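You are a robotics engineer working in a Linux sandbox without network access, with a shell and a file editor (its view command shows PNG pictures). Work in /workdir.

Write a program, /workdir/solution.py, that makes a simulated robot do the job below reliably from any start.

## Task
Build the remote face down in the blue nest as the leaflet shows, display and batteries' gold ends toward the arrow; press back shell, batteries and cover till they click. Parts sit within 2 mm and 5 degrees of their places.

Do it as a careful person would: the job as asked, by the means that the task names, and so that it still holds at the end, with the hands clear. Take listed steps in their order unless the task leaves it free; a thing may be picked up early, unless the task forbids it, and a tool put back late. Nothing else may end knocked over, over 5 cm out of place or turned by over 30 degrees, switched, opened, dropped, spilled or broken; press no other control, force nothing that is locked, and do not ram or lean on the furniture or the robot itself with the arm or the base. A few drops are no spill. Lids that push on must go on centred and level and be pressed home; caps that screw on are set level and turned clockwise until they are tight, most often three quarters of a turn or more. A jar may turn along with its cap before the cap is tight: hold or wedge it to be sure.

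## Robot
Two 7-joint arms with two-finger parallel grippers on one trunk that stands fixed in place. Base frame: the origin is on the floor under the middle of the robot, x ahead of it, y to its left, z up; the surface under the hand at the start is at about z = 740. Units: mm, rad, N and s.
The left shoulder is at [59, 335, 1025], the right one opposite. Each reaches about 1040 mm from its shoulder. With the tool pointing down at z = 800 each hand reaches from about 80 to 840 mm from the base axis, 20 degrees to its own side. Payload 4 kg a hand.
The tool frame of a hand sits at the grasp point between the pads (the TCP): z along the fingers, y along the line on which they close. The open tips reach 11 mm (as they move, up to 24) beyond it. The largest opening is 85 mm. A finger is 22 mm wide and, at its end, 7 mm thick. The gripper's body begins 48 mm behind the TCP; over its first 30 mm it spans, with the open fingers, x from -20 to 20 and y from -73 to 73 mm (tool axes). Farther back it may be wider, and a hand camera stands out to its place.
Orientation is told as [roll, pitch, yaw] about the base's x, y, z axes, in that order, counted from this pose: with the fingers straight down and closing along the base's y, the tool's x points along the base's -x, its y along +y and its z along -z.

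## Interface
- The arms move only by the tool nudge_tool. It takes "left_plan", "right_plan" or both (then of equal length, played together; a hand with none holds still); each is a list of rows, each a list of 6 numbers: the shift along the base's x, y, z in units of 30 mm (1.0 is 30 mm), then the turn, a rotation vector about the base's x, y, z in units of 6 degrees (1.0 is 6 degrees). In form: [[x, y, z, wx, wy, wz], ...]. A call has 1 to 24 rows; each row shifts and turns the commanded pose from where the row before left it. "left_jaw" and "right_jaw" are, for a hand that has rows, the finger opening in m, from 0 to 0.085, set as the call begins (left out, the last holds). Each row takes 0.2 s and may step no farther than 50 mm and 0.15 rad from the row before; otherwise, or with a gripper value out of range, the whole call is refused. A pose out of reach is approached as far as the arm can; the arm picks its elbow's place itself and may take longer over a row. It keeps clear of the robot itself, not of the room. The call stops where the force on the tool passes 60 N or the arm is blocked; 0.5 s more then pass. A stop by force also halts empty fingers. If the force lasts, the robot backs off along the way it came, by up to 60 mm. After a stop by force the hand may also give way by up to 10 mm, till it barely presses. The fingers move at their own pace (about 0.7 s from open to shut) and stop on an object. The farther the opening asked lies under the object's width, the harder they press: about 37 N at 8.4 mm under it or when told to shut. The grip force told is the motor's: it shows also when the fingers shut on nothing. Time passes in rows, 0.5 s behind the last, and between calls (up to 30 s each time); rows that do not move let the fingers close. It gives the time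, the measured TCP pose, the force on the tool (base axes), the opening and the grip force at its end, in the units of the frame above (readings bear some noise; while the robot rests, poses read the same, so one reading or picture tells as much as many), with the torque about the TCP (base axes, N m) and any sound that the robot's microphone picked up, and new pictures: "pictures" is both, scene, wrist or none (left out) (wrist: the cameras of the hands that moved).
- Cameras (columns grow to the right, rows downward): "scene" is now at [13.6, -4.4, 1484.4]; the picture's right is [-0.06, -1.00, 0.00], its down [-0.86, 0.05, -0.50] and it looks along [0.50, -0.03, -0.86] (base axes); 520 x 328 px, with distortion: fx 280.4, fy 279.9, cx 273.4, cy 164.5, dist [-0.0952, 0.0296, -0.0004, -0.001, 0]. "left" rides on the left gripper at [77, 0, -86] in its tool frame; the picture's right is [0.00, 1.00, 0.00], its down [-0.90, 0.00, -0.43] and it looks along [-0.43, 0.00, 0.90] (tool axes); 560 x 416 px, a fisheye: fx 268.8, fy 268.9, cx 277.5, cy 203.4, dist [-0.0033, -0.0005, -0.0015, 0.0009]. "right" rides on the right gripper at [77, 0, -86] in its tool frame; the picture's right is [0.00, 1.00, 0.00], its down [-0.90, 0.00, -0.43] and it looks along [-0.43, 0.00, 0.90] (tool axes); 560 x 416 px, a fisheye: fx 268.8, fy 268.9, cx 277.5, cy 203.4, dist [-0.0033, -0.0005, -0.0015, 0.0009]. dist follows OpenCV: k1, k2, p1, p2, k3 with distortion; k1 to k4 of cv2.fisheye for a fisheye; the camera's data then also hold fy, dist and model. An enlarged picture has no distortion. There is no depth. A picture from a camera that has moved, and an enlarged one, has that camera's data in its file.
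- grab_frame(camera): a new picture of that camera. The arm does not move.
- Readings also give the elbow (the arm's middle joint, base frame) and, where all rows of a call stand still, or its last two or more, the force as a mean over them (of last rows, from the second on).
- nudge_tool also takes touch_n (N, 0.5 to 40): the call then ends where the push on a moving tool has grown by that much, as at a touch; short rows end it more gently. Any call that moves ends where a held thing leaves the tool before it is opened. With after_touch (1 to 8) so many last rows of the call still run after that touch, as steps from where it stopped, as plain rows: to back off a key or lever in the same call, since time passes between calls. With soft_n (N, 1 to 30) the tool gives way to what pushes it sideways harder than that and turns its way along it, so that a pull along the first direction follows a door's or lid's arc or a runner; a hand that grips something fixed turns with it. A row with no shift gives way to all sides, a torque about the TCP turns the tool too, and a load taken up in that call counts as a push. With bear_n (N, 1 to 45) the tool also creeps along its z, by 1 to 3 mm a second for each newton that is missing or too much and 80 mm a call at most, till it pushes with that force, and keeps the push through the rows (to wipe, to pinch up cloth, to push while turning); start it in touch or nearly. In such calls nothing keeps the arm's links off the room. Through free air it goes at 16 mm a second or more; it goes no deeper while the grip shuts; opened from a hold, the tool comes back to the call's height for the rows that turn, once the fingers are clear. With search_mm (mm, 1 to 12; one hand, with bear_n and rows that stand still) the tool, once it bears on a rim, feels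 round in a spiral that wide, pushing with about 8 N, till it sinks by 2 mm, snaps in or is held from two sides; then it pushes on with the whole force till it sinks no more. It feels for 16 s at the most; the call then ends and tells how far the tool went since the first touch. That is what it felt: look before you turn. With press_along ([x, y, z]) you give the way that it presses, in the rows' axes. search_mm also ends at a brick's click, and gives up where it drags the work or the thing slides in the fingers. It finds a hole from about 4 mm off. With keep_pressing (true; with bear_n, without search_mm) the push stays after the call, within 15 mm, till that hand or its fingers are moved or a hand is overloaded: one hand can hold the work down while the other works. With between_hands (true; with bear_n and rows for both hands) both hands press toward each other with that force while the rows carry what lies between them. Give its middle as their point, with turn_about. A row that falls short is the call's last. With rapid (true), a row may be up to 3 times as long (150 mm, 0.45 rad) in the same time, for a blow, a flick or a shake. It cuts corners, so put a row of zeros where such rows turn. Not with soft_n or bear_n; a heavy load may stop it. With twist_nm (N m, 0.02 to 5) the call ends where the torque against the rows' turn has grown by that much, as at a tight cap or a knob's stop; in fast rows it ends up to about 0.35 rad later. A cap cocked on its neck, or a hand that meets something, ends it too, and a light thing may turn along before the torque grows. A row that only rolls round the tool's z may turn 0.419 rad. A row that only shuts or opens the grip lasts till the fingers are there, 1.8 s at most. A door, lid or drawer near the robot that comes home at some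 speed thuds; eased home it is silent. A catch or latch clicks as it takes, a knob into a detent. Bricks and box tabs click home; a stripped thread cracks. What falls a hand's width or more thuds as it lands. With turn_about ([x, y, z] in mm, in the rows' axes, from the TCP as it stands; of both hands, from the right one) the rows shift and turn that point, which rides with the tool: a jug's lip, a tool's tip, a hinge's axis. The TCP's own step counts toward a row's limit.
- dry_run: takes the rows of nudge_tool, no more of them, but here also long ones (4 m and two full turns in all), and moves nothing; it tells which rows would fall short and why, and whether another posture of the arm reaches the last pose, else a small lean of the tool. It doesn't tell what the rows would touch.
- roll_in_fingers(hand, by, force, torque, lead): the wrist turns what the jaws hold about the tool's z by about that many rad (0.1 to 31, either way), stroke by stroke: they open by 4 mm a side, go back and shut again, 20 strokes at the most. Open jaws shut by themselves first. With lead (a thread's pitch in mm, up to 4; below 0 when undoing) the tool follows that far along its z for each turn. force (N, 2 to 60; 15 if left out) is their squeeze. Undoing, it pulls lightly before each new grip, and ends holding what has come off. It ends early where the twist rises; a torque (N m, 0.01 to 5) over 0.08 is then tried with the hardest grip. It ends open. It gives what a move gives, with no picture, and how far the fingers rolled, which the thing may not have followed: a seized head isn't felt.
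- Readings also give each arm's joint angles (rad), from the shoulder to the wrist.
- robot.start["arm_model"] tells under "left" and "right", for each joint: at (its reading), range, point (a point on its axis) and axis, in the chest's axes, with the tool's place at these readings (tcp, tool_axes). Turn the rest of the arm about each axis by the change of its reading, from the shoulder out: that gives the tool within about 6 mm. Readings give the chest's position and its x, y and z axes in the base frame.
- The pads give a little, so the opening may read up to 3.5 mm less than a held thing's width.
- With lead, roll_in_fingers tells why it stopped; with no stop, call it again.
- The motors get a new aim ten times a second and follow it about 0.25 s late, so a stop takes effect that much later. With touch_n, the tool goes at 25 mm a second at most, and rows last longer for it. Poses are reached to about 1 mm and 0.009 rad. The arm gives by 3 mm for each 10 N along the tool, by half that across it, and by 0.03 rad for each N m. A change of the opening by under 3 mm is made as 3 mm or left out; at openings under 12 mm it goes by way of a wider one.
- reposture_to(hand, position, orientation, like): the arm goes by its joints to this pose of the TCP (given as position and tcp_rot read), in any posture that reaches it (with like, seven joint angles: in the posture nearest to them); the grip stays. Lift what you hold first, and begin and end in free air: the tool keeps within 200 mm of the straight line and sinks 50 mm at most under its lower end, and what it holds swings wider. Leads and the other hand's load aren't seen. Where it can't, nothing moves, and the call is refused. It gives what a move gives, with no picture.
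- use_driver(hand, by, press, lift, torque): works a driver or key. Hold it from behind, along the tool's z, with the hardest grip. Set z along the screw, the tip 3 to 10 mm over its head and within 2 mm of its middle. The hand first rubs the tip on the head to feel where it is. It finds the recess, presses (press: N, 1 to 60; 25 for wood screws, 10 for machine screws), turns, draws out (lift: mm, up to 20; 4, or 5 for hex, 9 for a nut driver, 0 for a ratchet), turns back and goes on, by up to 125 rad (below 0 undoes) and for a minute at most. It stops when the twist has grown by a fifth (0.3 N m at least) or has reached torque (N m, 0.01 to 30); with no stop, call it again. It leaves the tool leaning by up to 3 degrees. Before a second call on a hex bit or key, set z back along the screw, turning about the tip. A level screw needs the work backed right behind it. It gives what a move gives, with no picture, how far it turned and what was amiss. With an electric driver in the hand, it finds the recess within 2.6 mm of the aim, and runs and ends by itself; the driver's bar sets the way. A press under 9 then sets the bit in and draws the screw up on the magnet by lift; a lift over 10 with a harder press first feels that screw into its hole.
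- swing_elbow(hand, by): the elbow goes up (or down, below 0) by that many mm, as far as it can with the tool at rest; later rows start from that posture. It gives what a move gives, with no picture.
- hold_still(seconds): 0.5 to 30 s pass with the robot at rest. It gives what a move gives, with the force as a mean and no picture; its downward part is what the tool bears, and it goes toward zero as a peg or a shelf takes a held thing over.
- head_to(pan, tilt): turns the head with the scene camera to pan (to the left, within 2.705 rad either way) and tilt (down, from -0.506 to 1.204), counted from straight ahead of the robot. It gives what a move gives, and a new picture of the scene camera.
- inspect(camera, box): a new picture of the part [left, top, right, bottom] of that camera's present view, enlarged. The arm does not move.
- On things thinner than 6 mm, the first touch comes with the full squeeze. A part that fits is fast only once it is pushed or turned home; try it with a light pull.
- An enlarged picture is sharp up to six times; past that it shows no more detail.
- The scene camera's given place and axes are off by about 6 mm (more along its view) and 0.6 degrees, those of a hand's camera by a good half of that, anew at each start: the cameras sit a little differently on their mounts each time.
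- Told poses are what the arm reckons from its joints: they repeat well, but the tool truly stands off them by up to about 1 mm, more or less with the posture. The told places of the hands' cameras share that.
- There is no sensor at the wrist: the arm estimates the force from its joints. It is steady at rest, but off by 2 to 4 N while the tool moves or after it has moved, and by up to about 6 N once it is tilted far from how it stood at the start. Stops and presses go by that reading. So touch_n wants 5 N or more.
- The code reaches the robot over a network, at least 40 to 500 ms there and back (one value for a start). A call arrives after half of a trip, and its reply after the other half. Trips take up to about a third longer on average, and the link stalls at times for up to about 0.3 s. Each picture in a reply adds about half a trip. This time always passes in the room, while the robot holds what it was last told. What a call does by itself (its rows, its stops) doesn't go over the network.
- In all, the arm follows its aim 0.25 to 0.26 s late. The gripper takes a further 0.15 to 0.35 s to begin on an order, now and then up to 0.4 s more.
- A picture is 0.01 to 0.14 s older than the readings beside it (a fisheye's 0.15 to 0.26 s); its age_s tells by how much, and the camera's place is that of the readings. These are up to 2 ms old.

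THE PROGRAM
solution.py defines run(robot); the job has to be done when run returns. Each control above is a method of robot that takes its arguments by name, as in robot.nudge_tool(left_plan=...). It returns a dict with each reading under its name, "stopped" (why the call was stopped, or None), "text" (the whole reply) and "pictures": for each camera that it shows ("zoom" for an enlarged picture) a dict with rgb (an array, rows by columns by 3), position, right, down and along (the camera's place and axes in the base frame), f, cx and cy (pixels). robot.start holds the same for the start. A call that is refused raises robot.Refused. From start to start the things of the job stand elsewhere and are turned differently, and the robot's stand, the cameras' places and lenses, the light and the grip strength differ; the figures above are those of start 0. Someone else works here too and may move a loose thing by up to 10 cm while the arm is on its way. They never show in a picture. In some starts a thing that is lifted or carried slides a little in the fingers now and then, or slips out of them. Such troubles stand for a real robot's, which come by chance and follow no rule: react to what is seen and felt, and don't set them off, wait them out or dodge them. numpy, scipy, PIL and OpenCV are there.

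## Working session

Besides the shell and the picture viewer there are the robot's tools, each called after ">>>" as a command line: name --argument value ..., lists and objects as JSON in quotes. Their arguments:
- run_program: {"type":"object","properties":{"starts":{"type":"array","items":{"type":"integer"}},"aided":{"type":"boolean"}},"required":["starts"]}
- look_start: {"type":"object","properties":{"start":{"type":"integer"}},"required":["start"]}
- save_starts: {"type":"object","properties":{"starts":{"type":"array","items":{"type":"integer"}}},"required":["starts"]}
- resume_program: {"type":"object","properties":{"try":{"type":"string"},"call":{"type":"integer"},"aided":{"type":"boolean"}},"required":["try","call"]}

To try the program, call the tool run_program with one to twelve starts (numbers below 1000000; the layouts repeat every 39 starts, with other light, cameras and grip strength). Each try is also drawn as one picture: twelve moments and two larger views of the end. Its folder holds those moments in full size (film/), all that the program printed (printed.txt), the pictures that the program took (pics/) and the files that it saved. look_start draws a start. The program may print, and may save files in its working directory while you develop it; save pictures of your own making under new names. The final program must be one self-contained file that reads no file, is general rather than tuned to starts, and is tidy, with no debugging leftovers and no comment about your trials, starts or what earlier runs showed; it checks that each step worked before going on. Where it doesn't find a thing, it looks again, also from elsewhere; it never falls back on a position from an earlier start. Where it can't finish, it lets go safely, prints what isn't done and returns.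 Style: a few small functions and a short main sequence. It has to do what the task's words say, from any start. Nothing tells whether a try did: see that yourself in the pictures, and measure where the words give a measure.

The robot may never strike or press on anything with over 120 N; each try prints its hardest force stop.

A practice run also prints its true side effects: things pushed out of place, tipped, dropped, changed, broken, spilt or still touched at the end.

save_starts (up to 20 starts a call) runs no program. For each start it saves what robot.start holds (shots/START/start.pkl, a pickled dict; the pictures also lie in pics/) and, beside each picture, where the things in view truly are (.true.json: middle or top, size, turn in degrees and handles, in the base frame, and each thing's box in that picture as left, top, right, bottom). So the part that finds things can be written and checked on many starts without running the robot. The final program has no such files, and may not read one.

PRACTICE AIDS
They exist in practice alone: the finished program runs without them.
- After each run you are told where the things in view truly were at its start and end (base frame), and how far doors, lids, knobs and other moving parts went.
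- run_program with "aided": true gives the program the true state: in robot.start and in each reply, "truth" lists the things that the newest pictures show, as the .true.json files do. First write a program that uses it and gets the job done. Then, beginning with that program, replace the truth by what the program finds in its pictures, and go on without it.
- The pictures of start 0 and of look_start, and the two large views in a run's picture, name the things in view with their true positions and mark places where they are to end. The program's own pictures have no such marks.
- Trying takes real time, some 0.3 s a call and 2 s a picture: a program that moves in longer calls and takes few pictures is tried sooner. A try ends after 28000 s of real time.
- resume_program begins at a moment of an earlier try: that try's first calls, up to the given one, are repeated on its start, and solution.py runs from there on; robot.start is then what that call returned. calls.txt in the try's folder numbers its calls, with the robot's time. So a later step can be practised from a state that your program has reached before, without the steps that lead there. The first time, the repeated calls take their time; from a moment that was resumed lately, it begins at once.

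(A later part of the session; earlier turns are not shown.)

```bash
cd /workdir && cat src/4_bench.py
```

```text
# ---------------------------------------------------------------- the bench


@dataclass(eq=False)
class Part:
    """seat: its place in the front shell's frame. proud: how much higher it rests until it is pressed home.
    drop: how far above its seat the fingers may have to stop. pose: where it was last seen."""
    name: str
    shape: Shape
    seat: np.ndarray
    proud: float = 0.0
    drop: float = 0.0
    pose: np.ndarray = None
    done: bool = False
    clicked: bool = False
    failed: list = field(default_factory=list)


class Bench:
    """What is known of the room, and the ways of the arms through it."""

    def __init__(self, robot):
        self.robot, self.arms = robot, [Arm(robot, 'left'), Arm(robot, 'right')]
        self.nest = self.shell = self.held = None
        self.parts = [
            Part('front shell', FRONT, pose()),
            Part('display', DISPLAY, pose(45.5, 0, 0.7), drop=4),
            Part('keypad', KEYPAD, pose(-13, 0, -0.9), drop=5),
            Part('infrared window', WINDOW, pose(72.3, 0, 2)),
            Part('circuit board', BOARD, pose(-1, 0, 5)),
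            Part('back shell', BACK, pose(0, 0, 4.6), proud=2),
            Part('first battery', BATTERY, pose(-46, 12, 14), proud=5),
            Part('second battery', BATTERY, pose(-46, -12, 14), proud=5),
            Part('battery cover', COVER, pose(-45, 0, 15.2), proud=2)]

    def other(self, arm):
        return self.arms[arm is self.arms[0]]

    def others(self, *parts):
        return [other for other in self.parts if other not in parts and other.pose is not None]

    def seats(self, part):
        return [self.shell @ part.seat @ pose(yaw=yaw) for yaw in ((0, 180) if part.shape.twin else (0,))]

    def clash(self, points, *parts):
        """How far the points would have to rise to clear all but those parts."""
        return max([sunk(points, self.nest, FIXTURES)] + [sunk(points, other.pose, other.shape.boxes) for other in self.others(*parts)
                                                          if norm(other.pose[:2, 3] - points[0, :2]) < 200])

    def intrusion(self, T):
        """How far a hand reaches into the space where the leaflet may stand."""
        x, y, z = carried(inv(self.nest) @ T, np.r_[BULK, spots((-11, 11), (-45, 45), -15)]).T
        return np.where((abs(y) < 370) & (z < 275), x - 112 - 0.45 * z, 0).max(initial=0)

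    def parking(self, arm):
        return pose(370, 280 * arm.side + self.nest[1, 3] / 2, 1020, 20 * arm.side)

    def strain(self, arm, T):
        """How awkward a pose is for an arm; infinite if it cannot take it."""
        bulk = carried(T, BULK)
        other = self.parking(self.other(arm))[:2, 3] - [30, 0]
        if not arm.reaches(T) or norm(bulk[:, :2] - other, axis=1).min() < 150 or sunk(bulk, self.nest, FIXTURES, 5) > -8:
            return np.inf
        return (tilt(T) / 30) ** 2 + self.intrusion(T) / 4 + max(0, norm(arm.wrist(T)) - 690) / 50 - arm.side * T[1, 3] / 1000

    def roomy(self, arm, T):
        """The nearest pose from which the hand can turn all the way round."""
        x, y, z = cruising(T)[:3, 3]
        out = np.array([min(x, self.nest[0, 3] - 40), np.clip(y, self.nest[1, 3] - 330, self.nest[1, 3] + 330)]) - arm.shoulder[:2]
        swing = 310 * np.sin(np.radians(tilt(T)))
        out *= np.clip(norm(out), min(320 + swing, 510), max(700 - swing, 510)) / norm(out)
        return pose(*(arm.shoulder[:2] + out), z, *six(T)[3:])

    def travel(self, arm, T, opening=None, alone=True):
        """Goes up, across and down to a pose, with the other arm out of the way."""
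        if alone:
            self.park(self.other(arm))
        turning = abs(arm.unwound(T)[3] - arm.unwound(arm.aim)[3]) > 25
        detour = [self.roomy(arm, arm.aim), self.roomy(arm, T)] if turning else []
        arm.move(cruising(arm.aim), *detour, cruising(T), T, opening=opening, rest=2)

    def park(self, arm):
        if norm(arm.aim[:3, 3] - self.parking(arm)[:3, 3]) > 10:
            self.travel(arm, self.parking(arm), alone=False)


# ---------------------------------------------------------------- finding things


def on_table(bench):
    return lambda points: (abs(points[..., :2] - bench.nest[:2, 3]) < [390, 600]).all(-1)


def spot_nest(bench):
    """A first idea of where the nest is, from the head."""
    for pan in (0.0, 0.3, -0.3):
        bench.robot.head_to(pan=pan, tilt=0.87)
        view = View(bench.robot.inspect(camera='scene', box=[150, 44, 390, 284])['pictures']['zoom'])
        for score, T in Plan(view, lambda points: points[..., 0] < 820).search(NEST, 1):
            if score > 0.4:
                bench.nest = pose(*T[:3, 3])
                return
    raise Setback('the nest was not found')


def overlook(bench, arm, point, turn=15):
    """A wide view from high above a point of the table."""
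    out = point - arm.shoulder[:2]
    out *= np.clip(norm(out), 300, 580) / norm(out)
    camera = pose(*(out + arm.shoulder[:2]), TABLE + 350, np.degrees(np.arctan2(out[1], out[0])) + turn * arm.side)
    bench.travel(arm, camera @ pose(77, 0, -86), 85)
    return arm.look(carried(camera, [110, 0, -350]), 460)


def survey(bench, shift=0):
    return [overlook(bench, arm, bench.nest[:2, 3] + [x + shift, (y + shift) * arm.side])
            for arm in bench.arms for x, y in ((-190, 330), (-10, 330), (-10, 110), (-190, 110))]


def viewpoint(bench, arm, target, turn, aside, distance=175):
    """A pose from which the hand's camera looks down at a point, leaning toward the shoulder as far as is needed."""
    out = target - arm.shoulder
    frame = pose(*target, np.degrees(np.arctan2(out[1], out[0])))
    hand = pose(yaw=turn * arm.side) @ pose(77 - 0.22 * distance, aside, distance - 86)
    return min((frame @ pose(pitch=-lean) @ hand for lean in range(0, 41, 4)), key=lambda T: bench.strain(arm, T))


def close_views(bench, target, size):
    """Two views of a point from side by side, by the arm that has it easiest."""
    ways = [(arm, [viewpoint(bench, arm, target, turn, aside) for aside in (-42, 42)]) for arm in bench.arms for turn in (30, 180)]
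    arm, poses = min(ways, key=lambda way: sum(bench.strain(way[0], T) for T in way[1])
                     + norm(way[0].unwound(way[1][0]) - way[0].unwound(way[0].aim)) / 400)
    views = []
    for T in poses:
        bench.travel(arm, T, 85)
        views.append(arm.look(target, size))
    return views


def measure_nest(bench, plans):
    """Sets both hands' cameras right on the nest, and takes the nest's pose from them."""
    found = candidates(plans, NEST)
    if not found:
        raise Setback('the nest was not found')
    x, y, _, yaw, _, _ = six(found[0][1])
    bench.nest, seen = pose(x, y, TABLE + 12, yaw), []
    for arm in bench.arms:
        views = []
        for turn, aside, distance in ((30, 0, 260), (30, -30, 175), (120, 0, 175), (210, 30, 175), (295, 0, 175)):
            T = viewpoint(bench, arm, bench.nest[:3, 3], turn, aside, distance)
            if bench.strain(arm, T) < np.inf:
                bench.travel(arm, T, 85)
                views.append(arm.look(bench.nest[:3, 3], 230))
        seen.append(calibrate(arm, views, bench.nest))
    bench.nest = bench.shell = seen[0] @ pose(*six(inv(seen[0]) @ seen[1]) / 2)


def leads(bench, part, plans):
    """Where the plans' views may show the part, the likeliest first: score, shape and pose."""
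    found = []
    for shape in (WINDOW, FALLEN_WINDOW) if part.shape in (WINDOW, FALLEN_WINDOW) else (part.shape,):
        for score, T in candidates(plans, shape):
            within = [other for other in bench.others(part) if sunk(T[None, :3, 3], other.pose, other.shape.boxes) > -999]
            taken = any(other.shape is shape for other in within)
            doubtful = bool(within) and shape is not DISPLAY or T[0, 3] > bench.nest[0, 3] + 170
            if not taken and all(norm(T[:3, 3] - lead[2][:3, 3]) > 8 or lead[1] is not shape for lead in found):
                found.append((score / (1 + doubtful), shape, T))
    return sorted((lead for lead in found if lead[0] > 0.12), key=lambda lead: -lead[0])


def drift(bench, views):
    """What to apply to poses from these views so that the nest in them comes to lie on the known one."""
    return bench.nest @ inv(fit(views, NEST, bench.nest, (2, 1.2, 0.7, 0.5), (0.7, 0.7, 0.5, 0.2, 0.1, 0.1))[0])


def examine(bench, part, guess):
    """Looks closely where the part should be. Tells whether it was there."""
    at_nest = norm(guess[:2, 3] - bench.nest[:2, 3]) < 85
    views = close_views(bench, (bench.nest if at_nest else guess)[:3, 3], 230 if at_nest else 2 * max(part.shape.size) + 70)

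    def check(shape, T):
        T, agreement = max((fit(views, shape, T, (*wide, 1.2, 0.7, 0.5), (5, 5, 5, 8, shape.sway, shape.sway))
                            for wide in ((), (4, 3, 2))), key=lambda found: found[1])
        return agreement * (0.6 + 0.4 * colour_score(views, shape, T)), shape, T
    best = check(part.shape, guess)
    if best[0] < 0.7:
        plans = [Plan(view, on_table(bench)) for view in views]
        best = max([best] + [check(shape, T) for _, shape, T in leads(bench, part, plans)[:4]], key=lambda lead: lead[0])
    if best[0] < 0.42:
        return False
    _, part.shape, part.pose = best
    if at_nest:
        part.pose = drift(bench, views) @ part.pose
        follow_shell(bench, views)
    return True


def follow_shell(bench, views):
    """Updates where the front shell sits within the play of the nest."""
    front, back = (next(part for part in bench.parts if part.shape is shape) for shape in (FRONT, BACK))
    if front.done:
        shape, seat = (BACK, back.seat) if back.done else (RIM, front.seat)
        shift = drift(bench, views)
        T, agreement = fit(views, shape, inv(shift) @ bench.shell @ seat, (1.5, 1, 0.7, 0.5), (1, 1, 0.2, 0.6, 0.05, 0.05))
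        if agreement > 0.4:
            x, y, _, yaw, _, _ = six(shift @ T)
            bench.shell = pose(x, y, bench.nest[2, 3], yaw)


def locate(bench, part):
    """Finds the part: where it was last seen, else round there, else anywhere on the table."""
    last, part.pose = part.pose, None
    if last is not None and examine(bench, part, last):
        return
    for shift in (0, 60) if last is None else (None, 0, 60):
        if shift is None:
            arm = min(bench.arms, key=lambda arm: norm(arm.shoulder - last[:3, 3]))
            views = [overlook(bench, arm, last[:2, 3] + [-70, y]) for y in (-50, 50)]
        else:
            views = survey(bench, shift)
        for _, part.shape, T in leads(bench, part, [Plan(view, on_table(bench)) for view in views])[:3]:
            if examine(bench, part, T):
                return
    raise Setback(f'the {part.name} was not found')


def take_stock(bench):
    """Finds the nest and all parts."""
    for arm in bench.arms:
        arm.unfold()
    spot_nest(bench)
    views = survey(bench)
    measure_nest(bench, [Plan(view, on_table(bench)) for view in views])
    plans, unsure = [Plan(view, on_table(bench)) for view in views], []
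    for part in sorted(bench.parts, key=lambda part: -part.shape.size[0]):
        score, part.shape, part.pose = (leads(bench, part, plans) or [(0, part.shape, None)])[0]
        if score < 0.3:
            unsure.append(part)
    for part in unsure:
        locate(bench, part)
```

```bash
cd /workdir && cat src/1_shapes.py src/3_arm.py
```

```text
"""Builds the remote control in the blue nest, in the order of the leaflet.

Lengths are in mm, angles in degrees, poses are 4 x 4 matrices in the base frame. A part's frame has x toward the
end that goes to the arrow, z up and its origin in the middle of its underside. A hand's frame sits at the TCP, with
z up along the gripper, y along the closing line and the camera toward -x.
"""
from dataclasses import dataclass, field, replace
from functools import cached_property
from itertools import product

import cv2
import numpy as np
from numpy.linalg import inv, norm
from scipy.spatial.transform import Rotation

TABLE = 740.0

# ---------------------------------------------------------------- poses


def pose(x=0.0, y=0.0, z=0.0, yaw=0.0, pitch=0.0, roll=0.0):
    T = np.eye(4)
    T[:3, :3] = Rotation.from_euler('xyz', [roll, pitch, yaw], degrees=True).as_matrix()
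    T[:3, 3] = x, y, z
    return T


def six(T):
    """The arguments of pose() that give T."""
    return np.r_[T[:3, 3], Rotation.from_matrix(T[:3, :3]).as_euler('xyz', degrees=True)[::-1]]


def carried(T, points):
    return np.asarray(points, float) @ T[:3, :3].T + T[:3, 3]


def raised(T, by):
    return pose(z=by) @ T


def tilt(T):
    return np.degrees(np.arccos(np.clip(T[2, 2], -1, 1)))


def tip(opening):
    """How far the fingertips reach below the TCP."""
    return 57.5 * np.cos(np.arcsin((opening - 11) / 115)) - 33.0


# ---------------------------------------------------------------- the parts, as seen from above
# An edge sample is x, y, lower z, upper z, the outward normal's x and y, and how the inside differs from the outside.
ANY, LIGHT, DARK, RED, GREEN, GOLD = range(6)
CONTRASTS = np.array([(0, 0, 0), (1, 1, 1), (-1, -1, -1), (3, -3, 0), (-3, 3, 0), (1.5, 1.5, -3)]) / 3


def line(a, b, low, high, shade, step=3.0):
    a, b = np.array(a, float), np.array(b, float)
    count = max(1, round(norm(b - a) / step))
    dx, dy = (b - a) / norm(b - a)
    return [(*(a + (b - a) * (i + 0.5) / count), low, high, dy, -dx, shade) for i in range(count)]


def rect(x0, x1, y0, y1, low, high, shade, corner=0.7, step=3.0):
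    (x0, x1), (y0, y1) = sorted((x0, x1)), sorted((y0, y1))
    cx, cy = min(corner, (x1 - x0) / 4), min(corner, (y1 - y0) / 4)
    sides = (((x0 + cx, y0), (x1 - cx, y0)), ((x1, y0 + cy), (x1, y1 - cy)),
             ((x1 - cx, y1), (x0 + cx, y1)), ((x0, y1 - cy), (x0, y0 + cy)))
    return [s for a, b in sides if norm(np.subtract(a, b)) > 1.5 for s in line(a, b, low, high, shade, step)]


def disc(x, y, radius, low, high, shade, count=8):
    turns = np.arange(count) * 2 * np.pi / count
    return [(x + radius * c, y + radius * s, low, high, c, s, shade) for c, s in zip(np.cos(turns), np.sin(turns))]


def hole(samples):
    return [(x, y, low, high, -nx, -ny, shade) for x, y, low, high, nx, ny, shade in samples]


def spots(xs, ys, z):
    return [(x, y, z) for x, y in product(xs, ys)]


def nest_edges():
    found = rect(-94.6, 94.6, -44.7, 44.7, -12, -2.7, ANY, 3, 4)
    for a, b, c in (((87.3, -8.5), (94, 0), (87.3, 8.5)), ((11.8, -43.2), (41, -37), (11.8, -30.8))):
        found += line(a, b, -2, -2, GOLD, 2) + line(b, c, -2, -2, GOLD, 2) + line(c, a, -2, -2, GOLD, 2)
    return found


def front_edges():
    found = rect(-76.55, 76.55, -25.3, 25.3, 0, 4.6, LIGHT, 6, 4)
    keys = [(26.83, 64.15, -15.2, 15.2), (5.03, 18.11, -6.54, 6.54)]
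    for side in (1, -1):
        keys += [(5.03, 18.11, 10.87 * side, 19.46 * side), (-8.3, -1.5, 1.2 * side, 16.75 * side)]
    keys += [(x - 3.2, x + 3.2, y - 5.47, y + 5.47) for x in (-18.39, -29.19, -39.99) for y in (-12.76, 0, 12.76)]
    return found + [s for key in keys for s in hole(rect(*key, 2, 2, LIGHT, 1, 4))]


def keypad_edges():
    rows = [(24.7, (-15.18, 0, 15.18)), (8.2, (-9, 9))] + [(x, (-12.78, 0, 12.78)) for x in (-5.3, -16.1, -26.9)]
    dots = [s for x, ys in rows for y in ys for s in disc(x, y, 1.93, 6, 6, DARK)]
    return dots + rect(-33.3, 33.7, -21.25, 21.25, 4, 6, ANY, 4)


def board_edges():
    found = rect(-69.5, 65.45, -21.45, 21.45, 0, 1.2, ANY, 1) + rect(23.54, 35.66, -6.06, 6.06, 1.2, 2.7, ANY, 1, 2)
    found += disc(4.56, 0, 4, 1.2, 12.1, ANY)
    for side in (1, -1):
        found += rect(-56.7, -49.6, 9 * side, 15 * side, 1.3, 1.3, ANY, 0.7, 2)
        found += hole(disc(-62.4, 12.9 * side, 1.95, 0, 1.2, ANY))
    return found


def back_edges():
    found = [(x, y, 0, 16.2 if x > -10 else 10.4, *rest) for x, y, _, _, *rest in
             rect(-76.5, 76.5, -25.3, 25.3, 0, 0, LIGHT, 6, 4)]
    for side in (1, -1):
        found += hole(rect(-68.66, -23.28, 6.28 * side, 17.66 * side, 10.6, 10.6, LIGHT, 3, 4))
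    found += rect(-63.45, -62.15, -4.16, 4.16, 10.6, 10.6, DARK, 0.5, 2)
    found += rect(-29.99, -28.69, -4.16, 4.16, 10.6, 10.6, DARK, 0.5, 2)
    found += rect(-33.5, -25.18, -0.65, 0.65, 10.6, 10.6, DARK, 0.5, 2)
    return found + rect(12.1, 48, -16, 16, 16.8, 16.8, ANY, 1, 4)


def window_edges(half, height):
    found = rect(-half, half, -8.9, 8.9, height, height, ANY, 1, 0.6)
    return found + rect(-half, half, -8.9, 8.9, 0.2, height - 0.2, RED, 1, 1.8)


def battery_edges():
    found = []
    for a, b, shade in ((-20, -8, GREEN), (7, 11, GREEN), (13.5, 20.5, GOLD)):
        found += line((a, -5.25), (b, -5.25), 0, 0, shade, 1.2) + line((b, 5.25), (a, 5.25), 0, 0, shade, 1.2)
    for turn in np.radians(np.linspace(-45, 45, 7)):
        y, z = 5.25 * np.sin(turn), 5.25 * np.cos(turn)
        found += [(12.3, y, z, z, -1, 0, GOLD), (21.6, y, -z, z, 1, 0, GOLD), (-22.0, y, -z, z, -1, 0, ANY)]
    return found


def both_sides(*boxes):
    return [box for x0, x1, y0, y1, top in boxes for box in ((x0, x1, y0, y1, top), (x0, x1, -y1, -y0, top))]


def across(width, xs, y=0.0, yaws=(0, 180)):
    return [(x, y, yaw, width) for x, yaw in product(xs, yaws)]


@dataclass(eq=False)
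class Shape:
    """size: half length, half width, height. colours: points on it by the colour that they have.
    grips: x, y, yaw and width. hold: from the best to the highest level of the fingertips in a grip.
    boxes: its bulk, each from x to x, from y to y and up to a top. sway: how far from level it is likely to lie.
    twin: it looks and fits the same after half a turn. rolls: it is a cylinder about x, with its origin on the axis."""
    size: tuple
    edges: list
    colours: dict = field(default_factory=dict)
    grips: list = ()
    hold: tuple = (0, 0)
    boxes: list = ()
    sway: float = 10.0
    twin: bool = False
    rolls: bool = False

    def __post_init__(self):
        length, width, height = self.size
        self.edges = np.array(self.edges, float)
        self.boxes = np.array(self.boxes or [(-length, length, -width, width, height)], float)
        self.underside = np.array(spots(*(np.linspace(-half, half, 3 + int(half / 2)) for half in (length, width)),
                                        -height if self.rolls else 0))


NEST = Shape(
    (94.6, 44.7, 4), nest_edges(),
    {'blue': spots(range(-80, 81, 20), (-30, 0, 30), -2), 'gold': [(90, 0, -2), (17, -37, -2), (24, -37, -2)]},
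    boxes=both_sides((-94.6, 94.6, 0, 44.7, -2), (-73, 73, 21.6, 25.2, 0), (78, 85.6, 10.7, 19.2, 4),
                     (-85.6, -78, 10.7, 19.2, 4), (49, 66.8, 26.8, 34.4, 4), (-66.8, -49, 26.8, 34.4, 4)))
FRONT = Shape(
    (76.55, 25.3, 4.6), front_edges(), {'white': spots((-70, -62, -54, 22, 70), (-17, 0, 17), 2) + spots((35, 55), (-20, 20), 2)},
    across(50.6, (0, -12, 12, -24, 24, -36, 36, -55, 55)), (0.3, 1.1),
    both_sides((-76.5, 76.5, 0, 25.3, 2), (-76.5, 76.5, 23.6, 25.3, 4.6), (-76.5, -74.8, 0, 25.3, 4.6), (69, 76.5, 0, 25.3, 4.6),
               (44, 54, 21.7, 23.6, 8.4), (-61, -51, 21.7, 23.6, 8.4), (-66, -60.5, 10, 16, 8.4)))
RIM = Shape(FRONT.size, rect(-76.55, 76.55, -25.3, 25.3, 0, 4.6, LIGHT, 6, 2))
DISPLAY = Shape(
    (22, 19, 4.5), rect(-22, 22, -19, 19, 2, 4.5, ANY, 2) + rect(-13.95, 19.15, -16, 16, 4.5, 4.5, ANY, 1, 2)
    + rect(-21, -15.95, -15, 15, 4.5, 4.5, RED, 0.7, 2), {'orange': spots([-18.5], range(-12, 13, 4), 4.5)},
    across(38, (-14, -10, 0, 10)) + across(44, [0], 0, (90, -90)), (0.3, 1.3))
KEYPAD = Shape(
    (33.5, 21.25, 6), keypad_edges(), {'grey': spots((-21.5, -10.7, 1.5, 16), (-16, -6, 6, 16), 6)},
    across(42.5, (0, -10, 10, -20, 20)) + [grip for y in (0, -10, 10) for grip in across(67, [0], y, (90, -90))], (0.7, 2.3))
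WINDOW = Shape(
    (2, 9, 11), window_edges(1.9, 11), {'red': spots([0], range(-6, 7, 3), 11)},
    across(18, [0]), (4, 6.5), sway=1.5, twin=True)
FALLEN_WINDOW = Shape(
    (5.5, 9, 4), window_edges(5.4, 4), {'red': spots((-3, 3), (-6, 0, 6), 3)},
    across(18, (-1, 1)), (0.2, 0.8), sway=1.5, twin=True)
BOARD = Shape(
    (69.5, 21.45, 1.2), board_edges(), {'green': spots((-42, -28, -14, 16, 44, 58), (-16, 8, 16), 1.2)},
    across(8, [4.56], 0, range(0, 360, 20)), (4.5, 7.5),
    [(-69.5, 69, -21.45, 21.45, 1.2), (0.5, 8.6, -4, 4, 12.1), (23.5, 35.7, -6, 6, 2.7)])
BACK = Shape(
    (76.5, 25.3, 16.8), back_edges(), {'white': spots((-3, 6, 55, 68), (-16, 0, 16), 16.8) + spots((-72, -55, -40, -18), [0], 10.6)},
    across(50.6, (6, -6, 18, -18, 30, -30)), (3, 6.5), [(-76.5, 76.5, -25.3, 25.3, 10.6), (-12.8, 76.5, -25.3, 25.3, 16.8)])
BATTERY = Shape(
    (22.25, 5.25, 5.25), battery_edges(), {'gold': spots((15, 19), [0], 2), 'green': spots((-16, -4, 8), [0], 2)},
    across(10.5, (0, -6, 6, -12, 12)), (-3, -1.2), sway=2, rolls=True)
COVER = Shape(
    (31.3, 25.05, 6.2), rect(-31.3, 31.3, -25.05, 25.05, 0, 5.6, LIGHT, 6, 2),
    {'white': spots((-25, -8, 8, 25), (-19, 0, 19), 6.2), 'other': spots((-38, 38), (-15, 0, 15), 3) + spots((-20, 0, 20), (-32, 32), 3)},
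    across(50.1, (0, -10, 10, -18, 18)) + [grip for y in (0, -12, 12) for grip in across(62.6, [0], y, (90, -90))], (0.5, 2.3),
    twin=True)

# What is fixed round the nest, in its frame: table, trays, screw tabs, battery cradles, rests, bin and walls.
FIXTURES = np.array(
    [*NEST.boxes, (-900, 900, -900, 900, -12)]
    + both_sides((-92.5, 92.5, 104, 329, -8), (-11, 11, 45, 67, -7), (-11, 11, 82, 104, -7), (-11, 11, 329, 351, -7))
    + [(-54, -42, y + side - 1.5, y + side + 1.5, 2.5) for y in (-215, -290) for side in (-7.5, 7.5)]
    + [(-65.5, 65.5, 111, 159, 0), (-80, -20, 197, 233, 0), (33, 67, 202, 228, 0), (-55, 55, 281, 307, 0),
       (24.5, 75.5, -240, -190, 0), (44, 56, -298.5, -285.5, 0), (155, 400, 380, 560, 125)]
    + both_sides((-900, 900, 590, 900, 900)))


# ---------------------------------------------------------------- the arms

CRUISE = TABLE + 84     # of the TCP: what hangs from the fingers then clears all parts
MOUNT = pose(-77, 0, 86, 90, 0, 154.5)
BULK = np.array(spots((-20, 20), (-73, 0, 73), 48) + spots((-100, -55), (-28, 28), 68) + spots((-100, -55), (-28, 28), 105)
                + [point for z in (90, 150, 310) for point in spots((-42, 42), (-42, 42), z)], float)


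class Setback(Exception):
    """A step did not work; it may after another look."""


class Hopeless(Exception):
    """The job cannot be finished."""


def fingertips(width, opening):
    """Points on the ends of the fingers as they shut from an opening to a width; first one finger's, then the other's."""
    profile = [(-11, 14), (-11, 3), (-10, 0.8), (-8, 0), (-4, 0), (0, 0), (4, 0), (8, 0), (10, 0.8), (11, 3), (11, 14)]
    ys = np.linspace(width / 2 + 0.5, opening / 2 + 7, 4)
    return np.array([(x, side * y, z - tip(width)) for side in (1, -1) for y in ys for x, z in profile])


def sunk(points, T, boxes, margin=1.0):
    """How far the points would have to rise to clear the boxes of a thing at T; below 0 if they are clear."""
    x, y, z = carried(inv(T), points).T[:, :, None]
    x0, x1, y0, y1, top = boxes.T
    return np.where((x > x0 - margin) & (x < x1 + margin) & (y > y0 - margin) & (y < y1 + margin), top - z, -999).max()


def cruising(T):
    return raised(T, max(0.0, CRUISE - T[2, 3]))


class Arm:
    """One arm with its camera. aim is the pose that it was last told to take."""

    def __init__(self, robot, name):
        self.robot, self.name, self.side = robot, name, 1 if name == 'left' else -1
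        self.shoulder = np.array([60.0, 330.0 * self.side, 1025.0])
        self.lens, self.camera_error = robot.start['pictures'][name], np.eye(4)
        self.read(robot.start)
        self.aim = self.pose

    def read(self, reply):
        self.pose = pose(*reply[self.name + '_position'], *np.degrees(reply[self.name + '_tcp_rot'])[::-1])
        self.opening = reply[self.name + '_grip_width']
        return reply

    def wrist(self, T):
        return carried(T, [0, 0, 309.5]) - self.shoulder

    def twist(self, T):
        """The wrist's bearing from the shoulder, and the hand's turn from there within the last joint's range."""
        x, y, _ = self.wrist(T)
        bearing = np.degrees(np.arctan2(y, x))
        return bearing, (self.side * (six(T)[3] - bearing) + 18) % 360 - 18

    def reaches(self, T):
        return 300 < norm(self.wrist(T)) and norm(self.wrist(cruising(T))) < 724 and 10 < self.twist(T)[1] < 315

    def unwound(self, T):
        bearing, turn = self.twist(T)
        return np.r_[T[:3, 3], bearing + self.side * turn, six(T)[4:]]

    def unfold(self):
        """Takes a ready posture with the elbow up, from whatever posture the arm is in."""
        self.read(self.robot.reposture_to(hand=self.name, position=[400, 270 * self.side, 1020], orientation=[0, 0, 0.17 * self.side],
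                                          like=[-0.2, 0.25, -0.6, 1.8, 0.15, 1.2, 2.5]))
        self.aim = self.pose

    def rows(self, goals, step):
        rows = []
        for here, there in zip([self.aim, *goals], goals):
            start = self.unwound(here)
            way = self.unwound(there) - start
            count = int(np.ceil(max(norm(way[:3]) / step, abs(way[3:]).sum() / 7.5, 0.1)))
            poses = [pose(*start + np.round(way * i / count, 1)) for i in range(count + 1)]
            rows += [[*(b[:3, 3] - a[:3, 3]) / 30, *Rotation.from_matrix(b[:3, :3] @ a[:3, :3].T).as_rotvec(degrees=True) / 6]
                     for a, b in zip(poses, poses[1:])]
        return rows

    def move(self, *goals, opening=None, step=40.0, rest=0, **settings):
        """Goes through the goals in straight lines. Gives the last reply."""
        rows = self.rows(goals, step) + [[0.0] * 6] * rest
        if opening is not None:
            settings[self.name + '_jaw'] = float(np.clip(opening, 0, 85)) / 1000
        for first in range(0, len(rows), 24):
            reply = self.read(self.robot.nudge_tool(**{self.name + '_plan': rows[first:first + 24]}, **settings))
            if reply['stopped']:
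                break
        aim = goals[-1] if goals else self.aim
        off = six(inv(aim) @ self.pose)
        strayed = norm(off[:3]) > 4 or norm(off[3:]) > 2
        self.aim = self.pose if reply['stopped'] or strayed else aim @ pose(*off / 2)
        if 'touch_n' not in settings and 'bear_n' not in settings and (reply['stopped'] or norm(off[:3]) > 15):
            raise Setback(f'the {self.name} arm did not get through: {reply["stopped"]}')
        return reply

    def look(self, target, size):
        """An enlarged picture of a patch round the target."""
        x, y, z = carried(inv(self.pose @ MOUNT), target)
        aside = max(np.hypot(x, y), 1e-6)
        middle = np.array([self.lens['cx'], self.lens['cy']]) + self.lens['f'] * np.arctan2(aside, z) * np.array([x, y]) / aside
        half = np.clip(self.lens['f'] * np.arctan(size / 2 / np.hypot(aside, z)), 47, 165)
        middle = np.clip(middle, half, np.array(self.lens['rgb'].shape[1::-1]) - half)
        reply = self.robot.inspect(camera=self.name, box=[int(v) for v in (*middle - half, *middle + half)])
        return View(reply['pictures']['zoom'], self)
```

```bash
cd /workdir && cat src/2_vision.py src/9_debug.py; cat lg.sh show.py crop.py
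```

```text
# ---------------------------------------------------------------- seeing


def soft(value, low, high):
    return np.clip((value - low) / (high - low), 0, 1)


def sample(image, pixels):
    return cv2.remap(image, pixels.astype(np.float32), None, cv2.INTER_LINEAR, borderMode=cv2.BORDER_REPLICATE)


class View:
    """An enlarged picture, with the camera that took it and, for a hand's camera, the arm."""

    def __init__(self, picture, arm=None):
        self.arm, self.rgb = arm, picture['rgb']
        self.focal, self.centre = picture['f'], np.array([picture['cx'], picture['cy']])
        self.told = camera_pose(picture)
        self.smooth = cv2.GaussianBlur(self.rgb.astype(np.float32) + 8, (0, 0), 1.0)
        self.light = np.log(self.smooth)
        self.clear = np.pad(np.ones(np.subtract(self.rgb.shape[:2], 10), np.uint8), 5)
        if arm:
            self.hand, self.opening = arm.pose, arm.opening

    @property
    def camera(self):
        return self.told @ self.arm.camera_error if self.arm else self.told

    def pixels(self, points):
        seen = carried(inv(self.camera), points)
        return self.centre + self.focal * seen[..., :2] / np.maximum(seen[..., 2:], 1)

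    def shows(self, points):
        """Which points lie in the picture and not behind the gripper or a blanked thing."""
        column, row = np.moveaxis(self.pixels(points).clip(0, np.array(self.clear.shape[::-1]) - 1).astype(int), -1, 0)
        clear = self.clear[row, column] > 0
        if self.arm:
            eye = carried(inv(self.hand), self.camera[:3, 3])
            ray = carried(inv(self.hand), points) - eye
            for x in (-12, 12):
                share = (x - eye[0]) / np.maximum(ray[..., 0], 1e-3)
                gap, z = self.opening / 2 - abs(eye[1] + share * ray[..., 1]), eye[2] + share * ray[..., 2]
                clear &= (share > 1) | (z < -tip(self.opening) - 1) | (gap > np.where(z > 15, 8, 0.7)) & (z < 42)
        return clear

    def blank(self, shape, T):
        """Leaves out what lies behind a thing from now on."""
        length, width, height = np.add(shape.size, 1)
        corners = product((-length, length), (-width, width), (shape.underside[0, 2], height))
        cv2.fillConvexPoly(self.clear, cv2.convexHull(self.pixels(carried(T, list(corners))).astype(np.int32)), 0)

    @cached_property
    def tints(self):
        """Red and blue against green, and lightness, all counted from the table's."""
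        red, green, blue = np.moveaxis(self.light, 2, 0)
        tints = np.dstack([red - green, blue - green, (red + green + blue) / 3])
        table = tints[(abs(tints[..., 0] + 0.18) < 0.1) & (abs(tints[..., 1] + 0.1) < 0.07)]
        return tints - (np.median(table, 0) if len(table) > 3000 else [-0.18, -0.1, np.median(tints[..., 2])])


def camera_pose(picture):
    left, _, right = np.linalg.svd(np.column_stack([picture['right'], picture['down'], picture['along']]))
    T = pose(*picture['position'])
    T[:3, :3] = left @ right
    return T


def colour_share(tints, colour):
    """From 0 to 1, how surely the tints are of that colour."""
    red, blue, light = np.moveaxis(tints, -1, 0)
    tests = {
        'other': lambda: 1 - tests['white'](),
        'white': lambda: soft(np.hypot(red - 0.15, blue - 0.1), 0.11, 0.06) * soft(light, -0.3, 0.1),
        'grey': lambda: soft(np.hypot(red - 0.09, blue - 0.16), 0.1, 0.05) * soft(light, -0.3, -0.05),
        'blue': lambda: soft(blue - red, 0.25, 0.45) * soft(blue, 0.2, 0.3),
        'green': lambda: soft(red + blue, -0.05, -0.25) * soft(red, 0.1, 0),
        'gold': lambda: soft(red - blue, 0.4, 0.7) * soft(2 * red + 1.6 * blue, 0.1, -0.1),
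        'orange': lambda: soft(red - blue, 0.3, 0.55) * soft(red, 0.3, 0.4) * soft(2 * red + 1.6 * blue, 0, 0.2),
        'red': lambda: soft(red, 0.3, 0.55) * soft(blue, -0.1, 0.05)}
    return tests[colour]().astype(np.float32)


def outline(shape, T, eye):
    """The edge samples as they stand out for an eye: points and tangents in the part's frame, and shades.
    Where a side shows as so thin a strip that its two edges cannot be told apart, they are left out."""
    eye = carried(inv(T), eye)
    roll = pose(roll=np.degrees(np.arctan2(-eye[1], eye[2])) if shape.rolls else 0)[:3, :3]
    eye = eye @ roll
    x, y, low, high, nx, ny, shade = shape.edges.T
    strip = (nx * (eye[0] - x) + ny * (eye[1] - y)) * (high - low) / eye[2]
    plain = (strip < 0.3) | (strip > 1.1) | (shade >= RED)
    points, tangents = np.c_[x, y, np.where(strip > 0, low, high)], np.c_[-ny, nx, 0 * nx]
    return points[plain] @ roll.T, tangents[plain] @ roll.T, shade[plain].astype(int)


def peak(curves, merit):
    """For each curve, the place and height of its summit of most merit; the height is 0 where it has none."""
    before, here, after = curves[:, :-2], curves[:, 1:-1], curves[:, 2:]
    merit = merit[:, 1:-1] * (here >= before) * (here >= after)
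    best = np.arange(len(curves)), merit.argmax(1)
    before, here, after = before[best], here[best], after[best]
    return best[1] + 1 + np.clip((before - after) / np.minimum(before - 2 * here + after, -1e-6) / 2, -0.5, 0.5), here * (merit[best] > 0)


def match(view, shape, T, reach):
    """Seeks each edge sample within reach of where T puts it. Gives the samples in view, the pixels at which they
    were found, their normals per mm and how clear they were."""
    points, tangents, shade = outline(shape, T, view.camera[:3, 3])
    shown = view.shows(carried(T, points))
    if shown.sum() < 3:
        return np.zeros((0, 3)), np.zeros((0, 2)), np.zeros((0, 2)), np.zeros(0)
    points, tangents, shade = points[shown], tangents[shown], shade[shown]
    pixels = view.pixels(carried(T, points))
    along = view.pixels(carried(T, points + tangents)) - pixels
    along /= norm(along, axis=1, keepdims=True)
    inward = np.c_[along[:, 1], -along[:, 0]]
    scale = view.focal / carried(inv(view.camera) @ T, points)[:, 2].clip(20)
    span = int(reach * np.median(scale)) + 4
    steps = np.arange(-span, span + 1)
    tracks = pixels[:, None] + inward[:, None] * steps[:, None]
    profile = sum(sample(view.smooth, tracks + aside * along[:, None]) for aside in (-1.5, 0, 1.5)) / 3
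    slope = np.gradient(np.log(profile), axis=1)
    strength = np.where(shade[:, None] == ANY, norm(slope, axis=2) / 1.5, (slope * CONTRASTS[shade, None]).sum(2))
    rough, height = peak(strength, np.sqrt(strength.clip(0, 0.15)) * np.exp(-(steps / span) ** 2))
    steep = norm(np.gradient(profile, axis=1), axis=2)
    near = (abs(steps + span - rough[:, None]) < 0.7 * scale[:, None] + 1) * steep
    fine, found = peak(steep, near)
    shift = np.where(found > 0, fine, rough) - span
    return points, pixels + inward * shift[:, None], inward / scale[:, None], soft(height, 0.008, 0.03)


def misses(view, T, matched):
    """By how many mm the samples miss the edges that were found."""
    points, pixels, normals, _ = matched
    return ((view.pixels(carried(T, points)) - pixels) * normals).sum(1)


def solve(errors, weights, start, doubt, slack):
    """Least squares that ignores errors far beyond slack, with a pull of the unknowns toward 0 within doubt."""
    x, doubt = np.array(start, float), np.array(doubt, float)
    now = errors(x)
    slopes = np.column_stack([(errors(x + step) - now) / 0.01 for step in np.eye(len(x)) * 0.01])
    for widen in (4, 2, 1, 1):
        trust = weights / (1 + (now / slack / widen) ** 2) / (slack + 0.25) ** 2
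        step = -np.linalg.solve((slopes.T * trust) @ slopes + np.diag(doubt ** -2.0), (slopes.T * trust) @ now + x / doubt ** 2)
        x, now = x + step, now + slopes @ step
    return x


def fit(views, shape, guess, reaches=(3, 2, 1.2, 0.7, 0.5), doubt=(5, 5, 5, 5, 5, 5)):
    """The pose that lays the shape's edges on those in the views, and the share of them that then agree."""
    x = np.zeros(6)
    for reach in reaches:
        matches = [match(view, shape, guess @ pose(*x), reach) for view in views]

        def errors(x):
            T = guess @ pose(*x)
            return np.concatenate([misses(view, T, matched) for view, matched in zip(views, matches)])
        weights = np.concatenate([matched[3] for matched in matches])
        x = solve(errors, weights, x, doubt, reach / 3)
    agree = weights * soft(abs(errors(x)), 0.7, 0.35)
    return guess @ pose(*x), agree.sum() / max(len(agree), len(shape.edges) / 2)


def calibrate(arm, views, nest):
    """Finds how the hand's camera sits on its mount from several views of the nest. Gives the nest's pose."""
    x, seen = np.zeros(9), [fit([view], NEST, nest, (10, 6, 3, 1.5, 0.8), (9, 9, 5, 5, 1, 1))[0] for view in views]

    def errors(x):
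        arm.camera_error = pose(*x[:6])
        return np.concatenate([misses(view, nest @ pose(x[6], x[7], 0, x[8]), matched) for view, matched in zip(views, matches)])
    for reach in (0.8, 1.5, 0.8, 0.5):
        matches = [match(view, NEST, T, reach) for view, T in zip(views, seen)]
        x = solve(errors, np.concatenate([matched[3] for matched in matches]), x, (4, 4, 4, 0.5, 0.5, 0.5, 20, 20, 9), reach)
        errors(x)
        seen = [nest @ pose(x[6], x[7], 0, x[8])] * len(views)
    return seen[0]


def colour_score(views, shape, T):
    """How well the colours at T are those of the shape."""
    scores = []
    for colour, points in shape.colours.items():
        points = carried(T, points)
        shares = [colour_share(sample(view.tints, view.pixels(points)[None])[0], colour)[view.shows(points)] for view in views]
        scores.append(max(share.sum() / len(points) for share in shares))
    return np.prod(scores)


class Plan:
    """A view redrawn from straight above at 1 mm a pixel, with how strongly edges run in each of 16 directions."""
    HALF, LEVEL = 330, TABLE + 11

    def __init__(self, view, allowed):
        self.view = view
        ray = view.camera[:3, :3] @ [*(np.array(view.rgb.shape[1::-1]) / 2 - view.centre) / view.focal, 1]
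        self.corner = (view.camera[:3, 3] + ray * (self.LEVEL - view.camera[2, 3]) / ray[2])[:2] - self.HALF
        cells = np.moveaxis(np.mgrid[:2 * self.HALF, :2 * self.HALF], 0, 2)
        points = np.dstack([cells + self.corner, np.full(cells.shape[:2], self.LEVEL)])
        pixels, self.shown = view.pixels(points), view.shows(points)
        self.allowed = self.shown & allowed(points)
        self.tints = sample(view.tints, pixels)
        light = sample(view.light, pixels)
        slope = np.stack([cv2.Sobel(light, -1, 0, 1), cv2.Sobel(light, -1, 1, 0)], -1) / 8
        steepest = np.take_along_axis(slope, norm(slope, axis=3).argmax(2)[..., None, None], 2)[:, :, 0]
        self.edges = np.stack([self.directions(slope.mean(2), False), self.directions(steepest, True)])

    def directions(self, slope, either_way):
        size = norm(slope, axis=2)
        clear, layers = soft(size, 0.015, 0.06) * self.shown, []
        for turn in np.arange(16) * np.pi / 8:
            facing = -(slope @ np.float32([np.cos(turn), np.sin(turn)])) / (size + 1e-6)
            layer = clear * soft(abs(facing) if either_way else facing, 0.8, 0.96)
            layers.append(cv2.GaussianBlur(cv2.dilate(layer, np.ones((3, 3))), (0, 0), 1.0))
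        return np.stack(layers)

    def search(self, shape, count=3):
        """The likeliest level poses of the shape, with their scores."""
        size = 2 * self.HALF
        shares = {colour: cv2.blur(colour_share(self.tints, colour) * self.allowed, (3, 3)) for colour in shape.colours}
        main, anchor = next(iter(shape.colours.items()))
        anchor = np.mean(anchor, 0)[:2]
        blot = max(3, int(np.ptp(shape.colours[main], axis=0).min(initial=99, where=[True, True, False])))
        cells = 2 * np.argwhere(cv2.blur(shares[main], (blot, blot))[::2, ::2] > 0.3)
        if not len(cells):
            return []
        cells = cells[::1 + len(cells) // 8000] @ [size, 1]
        edges = shape.edges[::1 + len(shape.edges) // 100]
        yaws = np.arange(0, 180 if shape.twin else 360, np.clip(250 / max(shape.size[:2]), 4, 10))
        scores = np.zeros((len(yaws), len(cells)))
        for score, yaw in zip(scores, yaws):
            turn = pose(yaw=yaw)[:2, :2]

            def taken(image, points, layers=0):
                offsets = np.round((points[:, :2] - anchor) @ turn.T).astype(int) @ [size, 1] + layers * size * size
                return image.ravel().take(cells[:, None] + offsets, mode='clip').mean(1)
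            facing = np.degrees(np.arctan2(edges[:, 5], edges[:, 4])) + yaw + 180 * (edges[:, 6] == DARK)
            score += taken(self.edges, edges, np.round(facing / 22.5).astype(int) % 16 + 16 * ~np.isin(edges[:, 6], (LIGHT, DARK)))
            score += sum(taken(shares[c], np.array(p)) for c, p in shape.colours.items()) / len(shares) / 2
        found = []
        for _ in range(count):
            i, j = np.unravel_index(scores.argmax(), scores.shape)
            at = pose(*(self.corner + divmod(cells[j], size)), self.LEVEL - shape.edges[:, 3].mean(), yaws[i])
            found.append((scores[i, j], at @ pose(*-anchor)))
            near = np.hypot(cells // size - cells[j] // size, cells % size - cells[j] % size) < 12
            scores[np.ix_(abs((yaws - yaws[i] + 180) % 360 - 180) < 30, near)] = 0
        return found


def candidates(plans, shape):
    """Poses at which the plans' views may show the shape, with their scores, the best first."""
    views, found = [plan.view for plan in plans], []
    hits = sorted(((score, T, plan.view) for plan in plans for score, T in plan.search(shape)), key=lambda hit: -hit[0])
    for _, T, view in hits[:12]:
        ray = T[:3, 3] - view.camera[:3, 3]
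        near = [v for v in views if v.shows(carried(T, shape.edges[:, :3])).mean() > 0.5] or [view]
        guesses = [pose(*ray * (TABLE + height - T[2, 3]) / ray[2]) @ T for height in (1, 7, 13, 19)]
        T, agreement = max((fit(near, shape, guess, (4, 3, 2, 1.2, 0.7), (5, 5, 4, 8, shape.sway, shape.sway)) for guess in guesses), key=lambda f: f[1])
        if TABLE - 6 < T[2, 3] < TABLE + 42 and tilt(T) < 40:
            found.append((agreement * (0.3 + 0.7 * colour_score(near, shape, T)), T))
    return sorted(found, key=lambda f: -f[0])


# ================= DEBUG (not part of the final program)
import pickle, traceback, time as _time, sys as _sys
np.set_printoptions(suppress=True, linewidth=220, precision=2)
import io
_out, _print = io.StringIO(), print
def print(*a): _print(*a, file=_out)
LOG, TAG, B = [], ['start'], [None]
def _rel(T):
    b = B[0]
    return six(inv(b.nest) @ T).round(1) if b and b.nest is not None and T is not None else None
_read = Arm.read
def _read2(self, reply):
    self.reply = reply
    return _read(self, reply)
Arm.read = _read2
_look = Arm.look
def _look2(self, target, size):
    v = _look(self, target, size)
    v.index = len(LOG)
    LOG.append(dict(rgb=v.rgb, f=v.focal, cx=v.centre[0], cy=v.centre[1], position=v.told[:3, 3], right=v.told[:3, 0], down=v.told[:3, 1], along=v.told[:3, 2],
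                    tag=' '.join(TAG[-2:]), hand=self.name, H=v.hand, jaw=v.opening, truth=self.reply.get('truth'), fits=[], cal=self.camera_error))
    return v
Arm.look = _look2
_move = Arm.move
def _move2(self, *g, **k):
    try:
        return _move(self, *g, **k)
    finally:
        r = self.reply; h = self.name
        heard = [l for l in r['text'].split('\n') if 'heard' in l]
        if r['stopped'] or heard or 'touch_n' in k or 'bear_n' in k or (not g and 'opening' in k) or (g and norm(g[-1][:3, 3] - self.pose[:3, 3]) > 2):
            print(f"      mv {h[0]} t{r['time']:.0f}", _rel(self.pose), 'miss', (self.pose[:3, 3] - g[-1][:3, 3]).round(1) if g else '', 'F', r[h + '_wrist_force'], 'w', r[h + '_grip_width'], r[h + '_finger_force'], (r['stopped'] or '')[:90 if 'search_mm' not in k else 400], heard or '', r['text'][:300] if 'search_mm' in k else '')
Arm.move = _move2
_fit = fit
NAMES = {id(v): k for k, v in list(globals().items()) if isinstance(v, Shape)}
def fit(views, shape, guess, *a, **k):
    T, q = _fit(views, shape, guess, *a, **k)
    who = _sys._getframe(1).f_code.co_name
    if who == '<genexpr>' and _sys._getframe(2).f_code.co_name == 'check': who = 'check'
    if who == 'measure_grip': NAMES[id(shape)] = NAMES[id(B[0].held[0].shape)]
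    if who not in ('<genexpr>', '<listcomp>', 'candidates', 'calibrate'):
        for v in views:
            if hasattr(v, 'index'): LOG[v.index]['fits'].append((who, NAMES.get(id(shape)), T, q, guess))
        print(f"      fit {who} {NAMES.get(id(shape))} {[getattr(v, 'index', -1) for v in views]} q{q:.2f}", _rel(T), 'd', six(inv(guess) @ T).round(1))
    return T, q
def _wrap(name):
    f = globals()[name]
    def g(*a, **k):
        part = next((x for x in a if isinstance(x, Part)), None)
        if isinstance(a[0], Bench): B[0] = a[0]
        gr = next((x for x in a if isinstance(x, Grasp)), None)
        print('  ' * (len(TAG) - 1) + name, part.name if part else '', (gr.arm.name, six(gr.hand).round(1), gr.width, round(gr.cost, 1)) if gr else '')
        TAG.append(name + (' ' + part.name.split()[0] if part else ''))
        try:
            return f(*a, **k)
        finally:
            TAG.pop()
            b = B[0]
            if name == 'locate' and part.pose is not None:
                off = offset(b, part)
                print('      =>', part.name, NAMES[id(part.shape)], _rel(part.pose), ('off %s' % off.round(1)) if norm(off[:2]) < 30 else '')
            if name == 'take_stock' and b.nest is not None:
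                print('nest', six(b.nest), [six(arm.camera_error) for arm in b.arms])
                for p in b.parts: print('   ', p.name, NAMES[id(p.shape)], _rel(p.pose))
    globals()[name] = g
for _n in ('take_stock', 'measure_nest', 'survey', 'locate', 'pick', 'insert', 'set_aside', 'press', 'pull_apart', 'stand_up', 'coax', 'untangle'):
    if _n in globals(): _wrap(_n)
_run = run
def run(robot):
    try:
        _run(robot)
    except Exception:
        traceback.print_exc(file=_out)
    finally:
        for z in LOG: z['rgb'] = cv2.imencode('.jpg', np.ascontiguousarray(z['rgb']), [1, 97])[1]
        pickle.dump(LOG, open('log.pkl', 'wb'))
        b = B[0]
        print('cpu', round(_time.process_time()), 'pictures', len(LOG), 'done', [p.name for p in b.parts if p.done] if b else None)
        open('dbg.txt', 'w').write(_out.getvalue())
        _print(_out.getvalue().splitlines()[-2][:60])
#!/bin/sh
# lg.sh RUN from-pattern nlines : compact log
awk -v p="$2" '$0~p{f=1} f' runs/$1/dbg.txt | grep -vE "fit (check|drift|follow)" | sed -E 's/ +/ /g; s/\[ /[/g; s/np.float64//; s/array//; s/stopped in row [0-9]+ \((left|right) hand\): /!/; s/the force on the tool changed.*/touch/' | cut -c1-${4:-150} | head -${3:-40}
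import pickle,sys
import numpy as np, cv2
from mos import mos
run=sys.argv[1]; L=pickle.load(open(f'runs/{run}/log.pkl','rb'))
cols=int(sys.argv[2]); w=int(sys.argv[3])
sel=sys.argv[4:]
exec(open('/workdir/dev/off.py').read())
def g(i,z):
    z=dict(z); z['rgb']=rgb(z)
    if z.get('fits'):
        a=FakeArm(); a.camera_error=z['cal']; a.opening=z['jaw']; a.pose=z['H']
        last={n:(globals()[n],T) for who,n,T,q,g0 in sorted(z['fits'],key=lambda f:f[3]) if n}
        im=draw(View(z,a),list(last.values()))
        cv2.putText(im,f"{i} {z.get('tag','')}",(4,20),0,0.7,(255,255,0),2); return im
    im=np.clip(z['rgb']*(235/np.percentile(z['rgb'],99.5)),0,255).astype(np.uint8).copy()
    cv2.putText(im,f"{i} {z.get('tag','')}",(4,20),0,0.7,(255,255,0),2); return im
idx=[]
for s in sel:
    if ':' in s: a,b=s.split(':'); idx+=list(range(len(L)))[int(a or 0):int(b) if b else None]
    elif s.lstrip('-').isdigit(): idx.append(int(s))
    else: idx+=[i for i,z in enumerate(L) if s in z.get('tag','')]
mos([g(i,L[i]) for i in idx or range(len(L))],'/tmp/m.png',cols,w)
"""crop.py RUN cols width mm idx... : crops round the last best non-nest fit, raw and with overlay"""
import sys,pickle
exec(open('/workdir/dev/off.py').read())
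L=pickle.load(open(f'runs/{sys.argv[1]}/log.pkl','rb')); mm=float(sys.argv[4]); w=int(sys.argv[3]); out=[]
for i in map(int,sys.argv[5:]):
    z=dict(L[i]); z['rgb']=rgb(z); a=FakeArm(); a.camera_error=z['cal']; a.opening=z['jaw']; a.pose=z['H']; v=View(z,a)
    who,n,T,q,g=max([f for f in z['fits'] if f[1] not in('NEST','RIM')],key=lambda f:f[3])
    c=v.pixels(T[:3,3]); r=mm/2*v.focal/carried(inv(v.camera),T[:3,3])[2]; k=w/2/r
    M=np.float32([[k,0,w/2-k*c[0]],[0,k,w/2-k*c[1]]])
    im=cv2.warpAffine(np.clip((z['rgb']/np.percentile(z['rgb'],99.5))**.7*245,0,255).astype(np.uint8),M,(w,w),flags=cv2.INTER_CUBIC)
    P=carried(T,outline(globals()[n],T,v.camera[:3,3])[0])
    for u in (v.pixels(P[v.shows(P)])-c)*k+w/2: cv2.circle(im,(int(u[0]*16),int(u[1]*16)),16,(0,255,255),-1,cv2.LINE_AA,4)
    cv2.putText(im,f"{i} {n}",(4,20),0,0.6,(255,255,0),2); out.append(im)
mos(out,'/tmp/m.png',int(sys.argv[2]),w)
```

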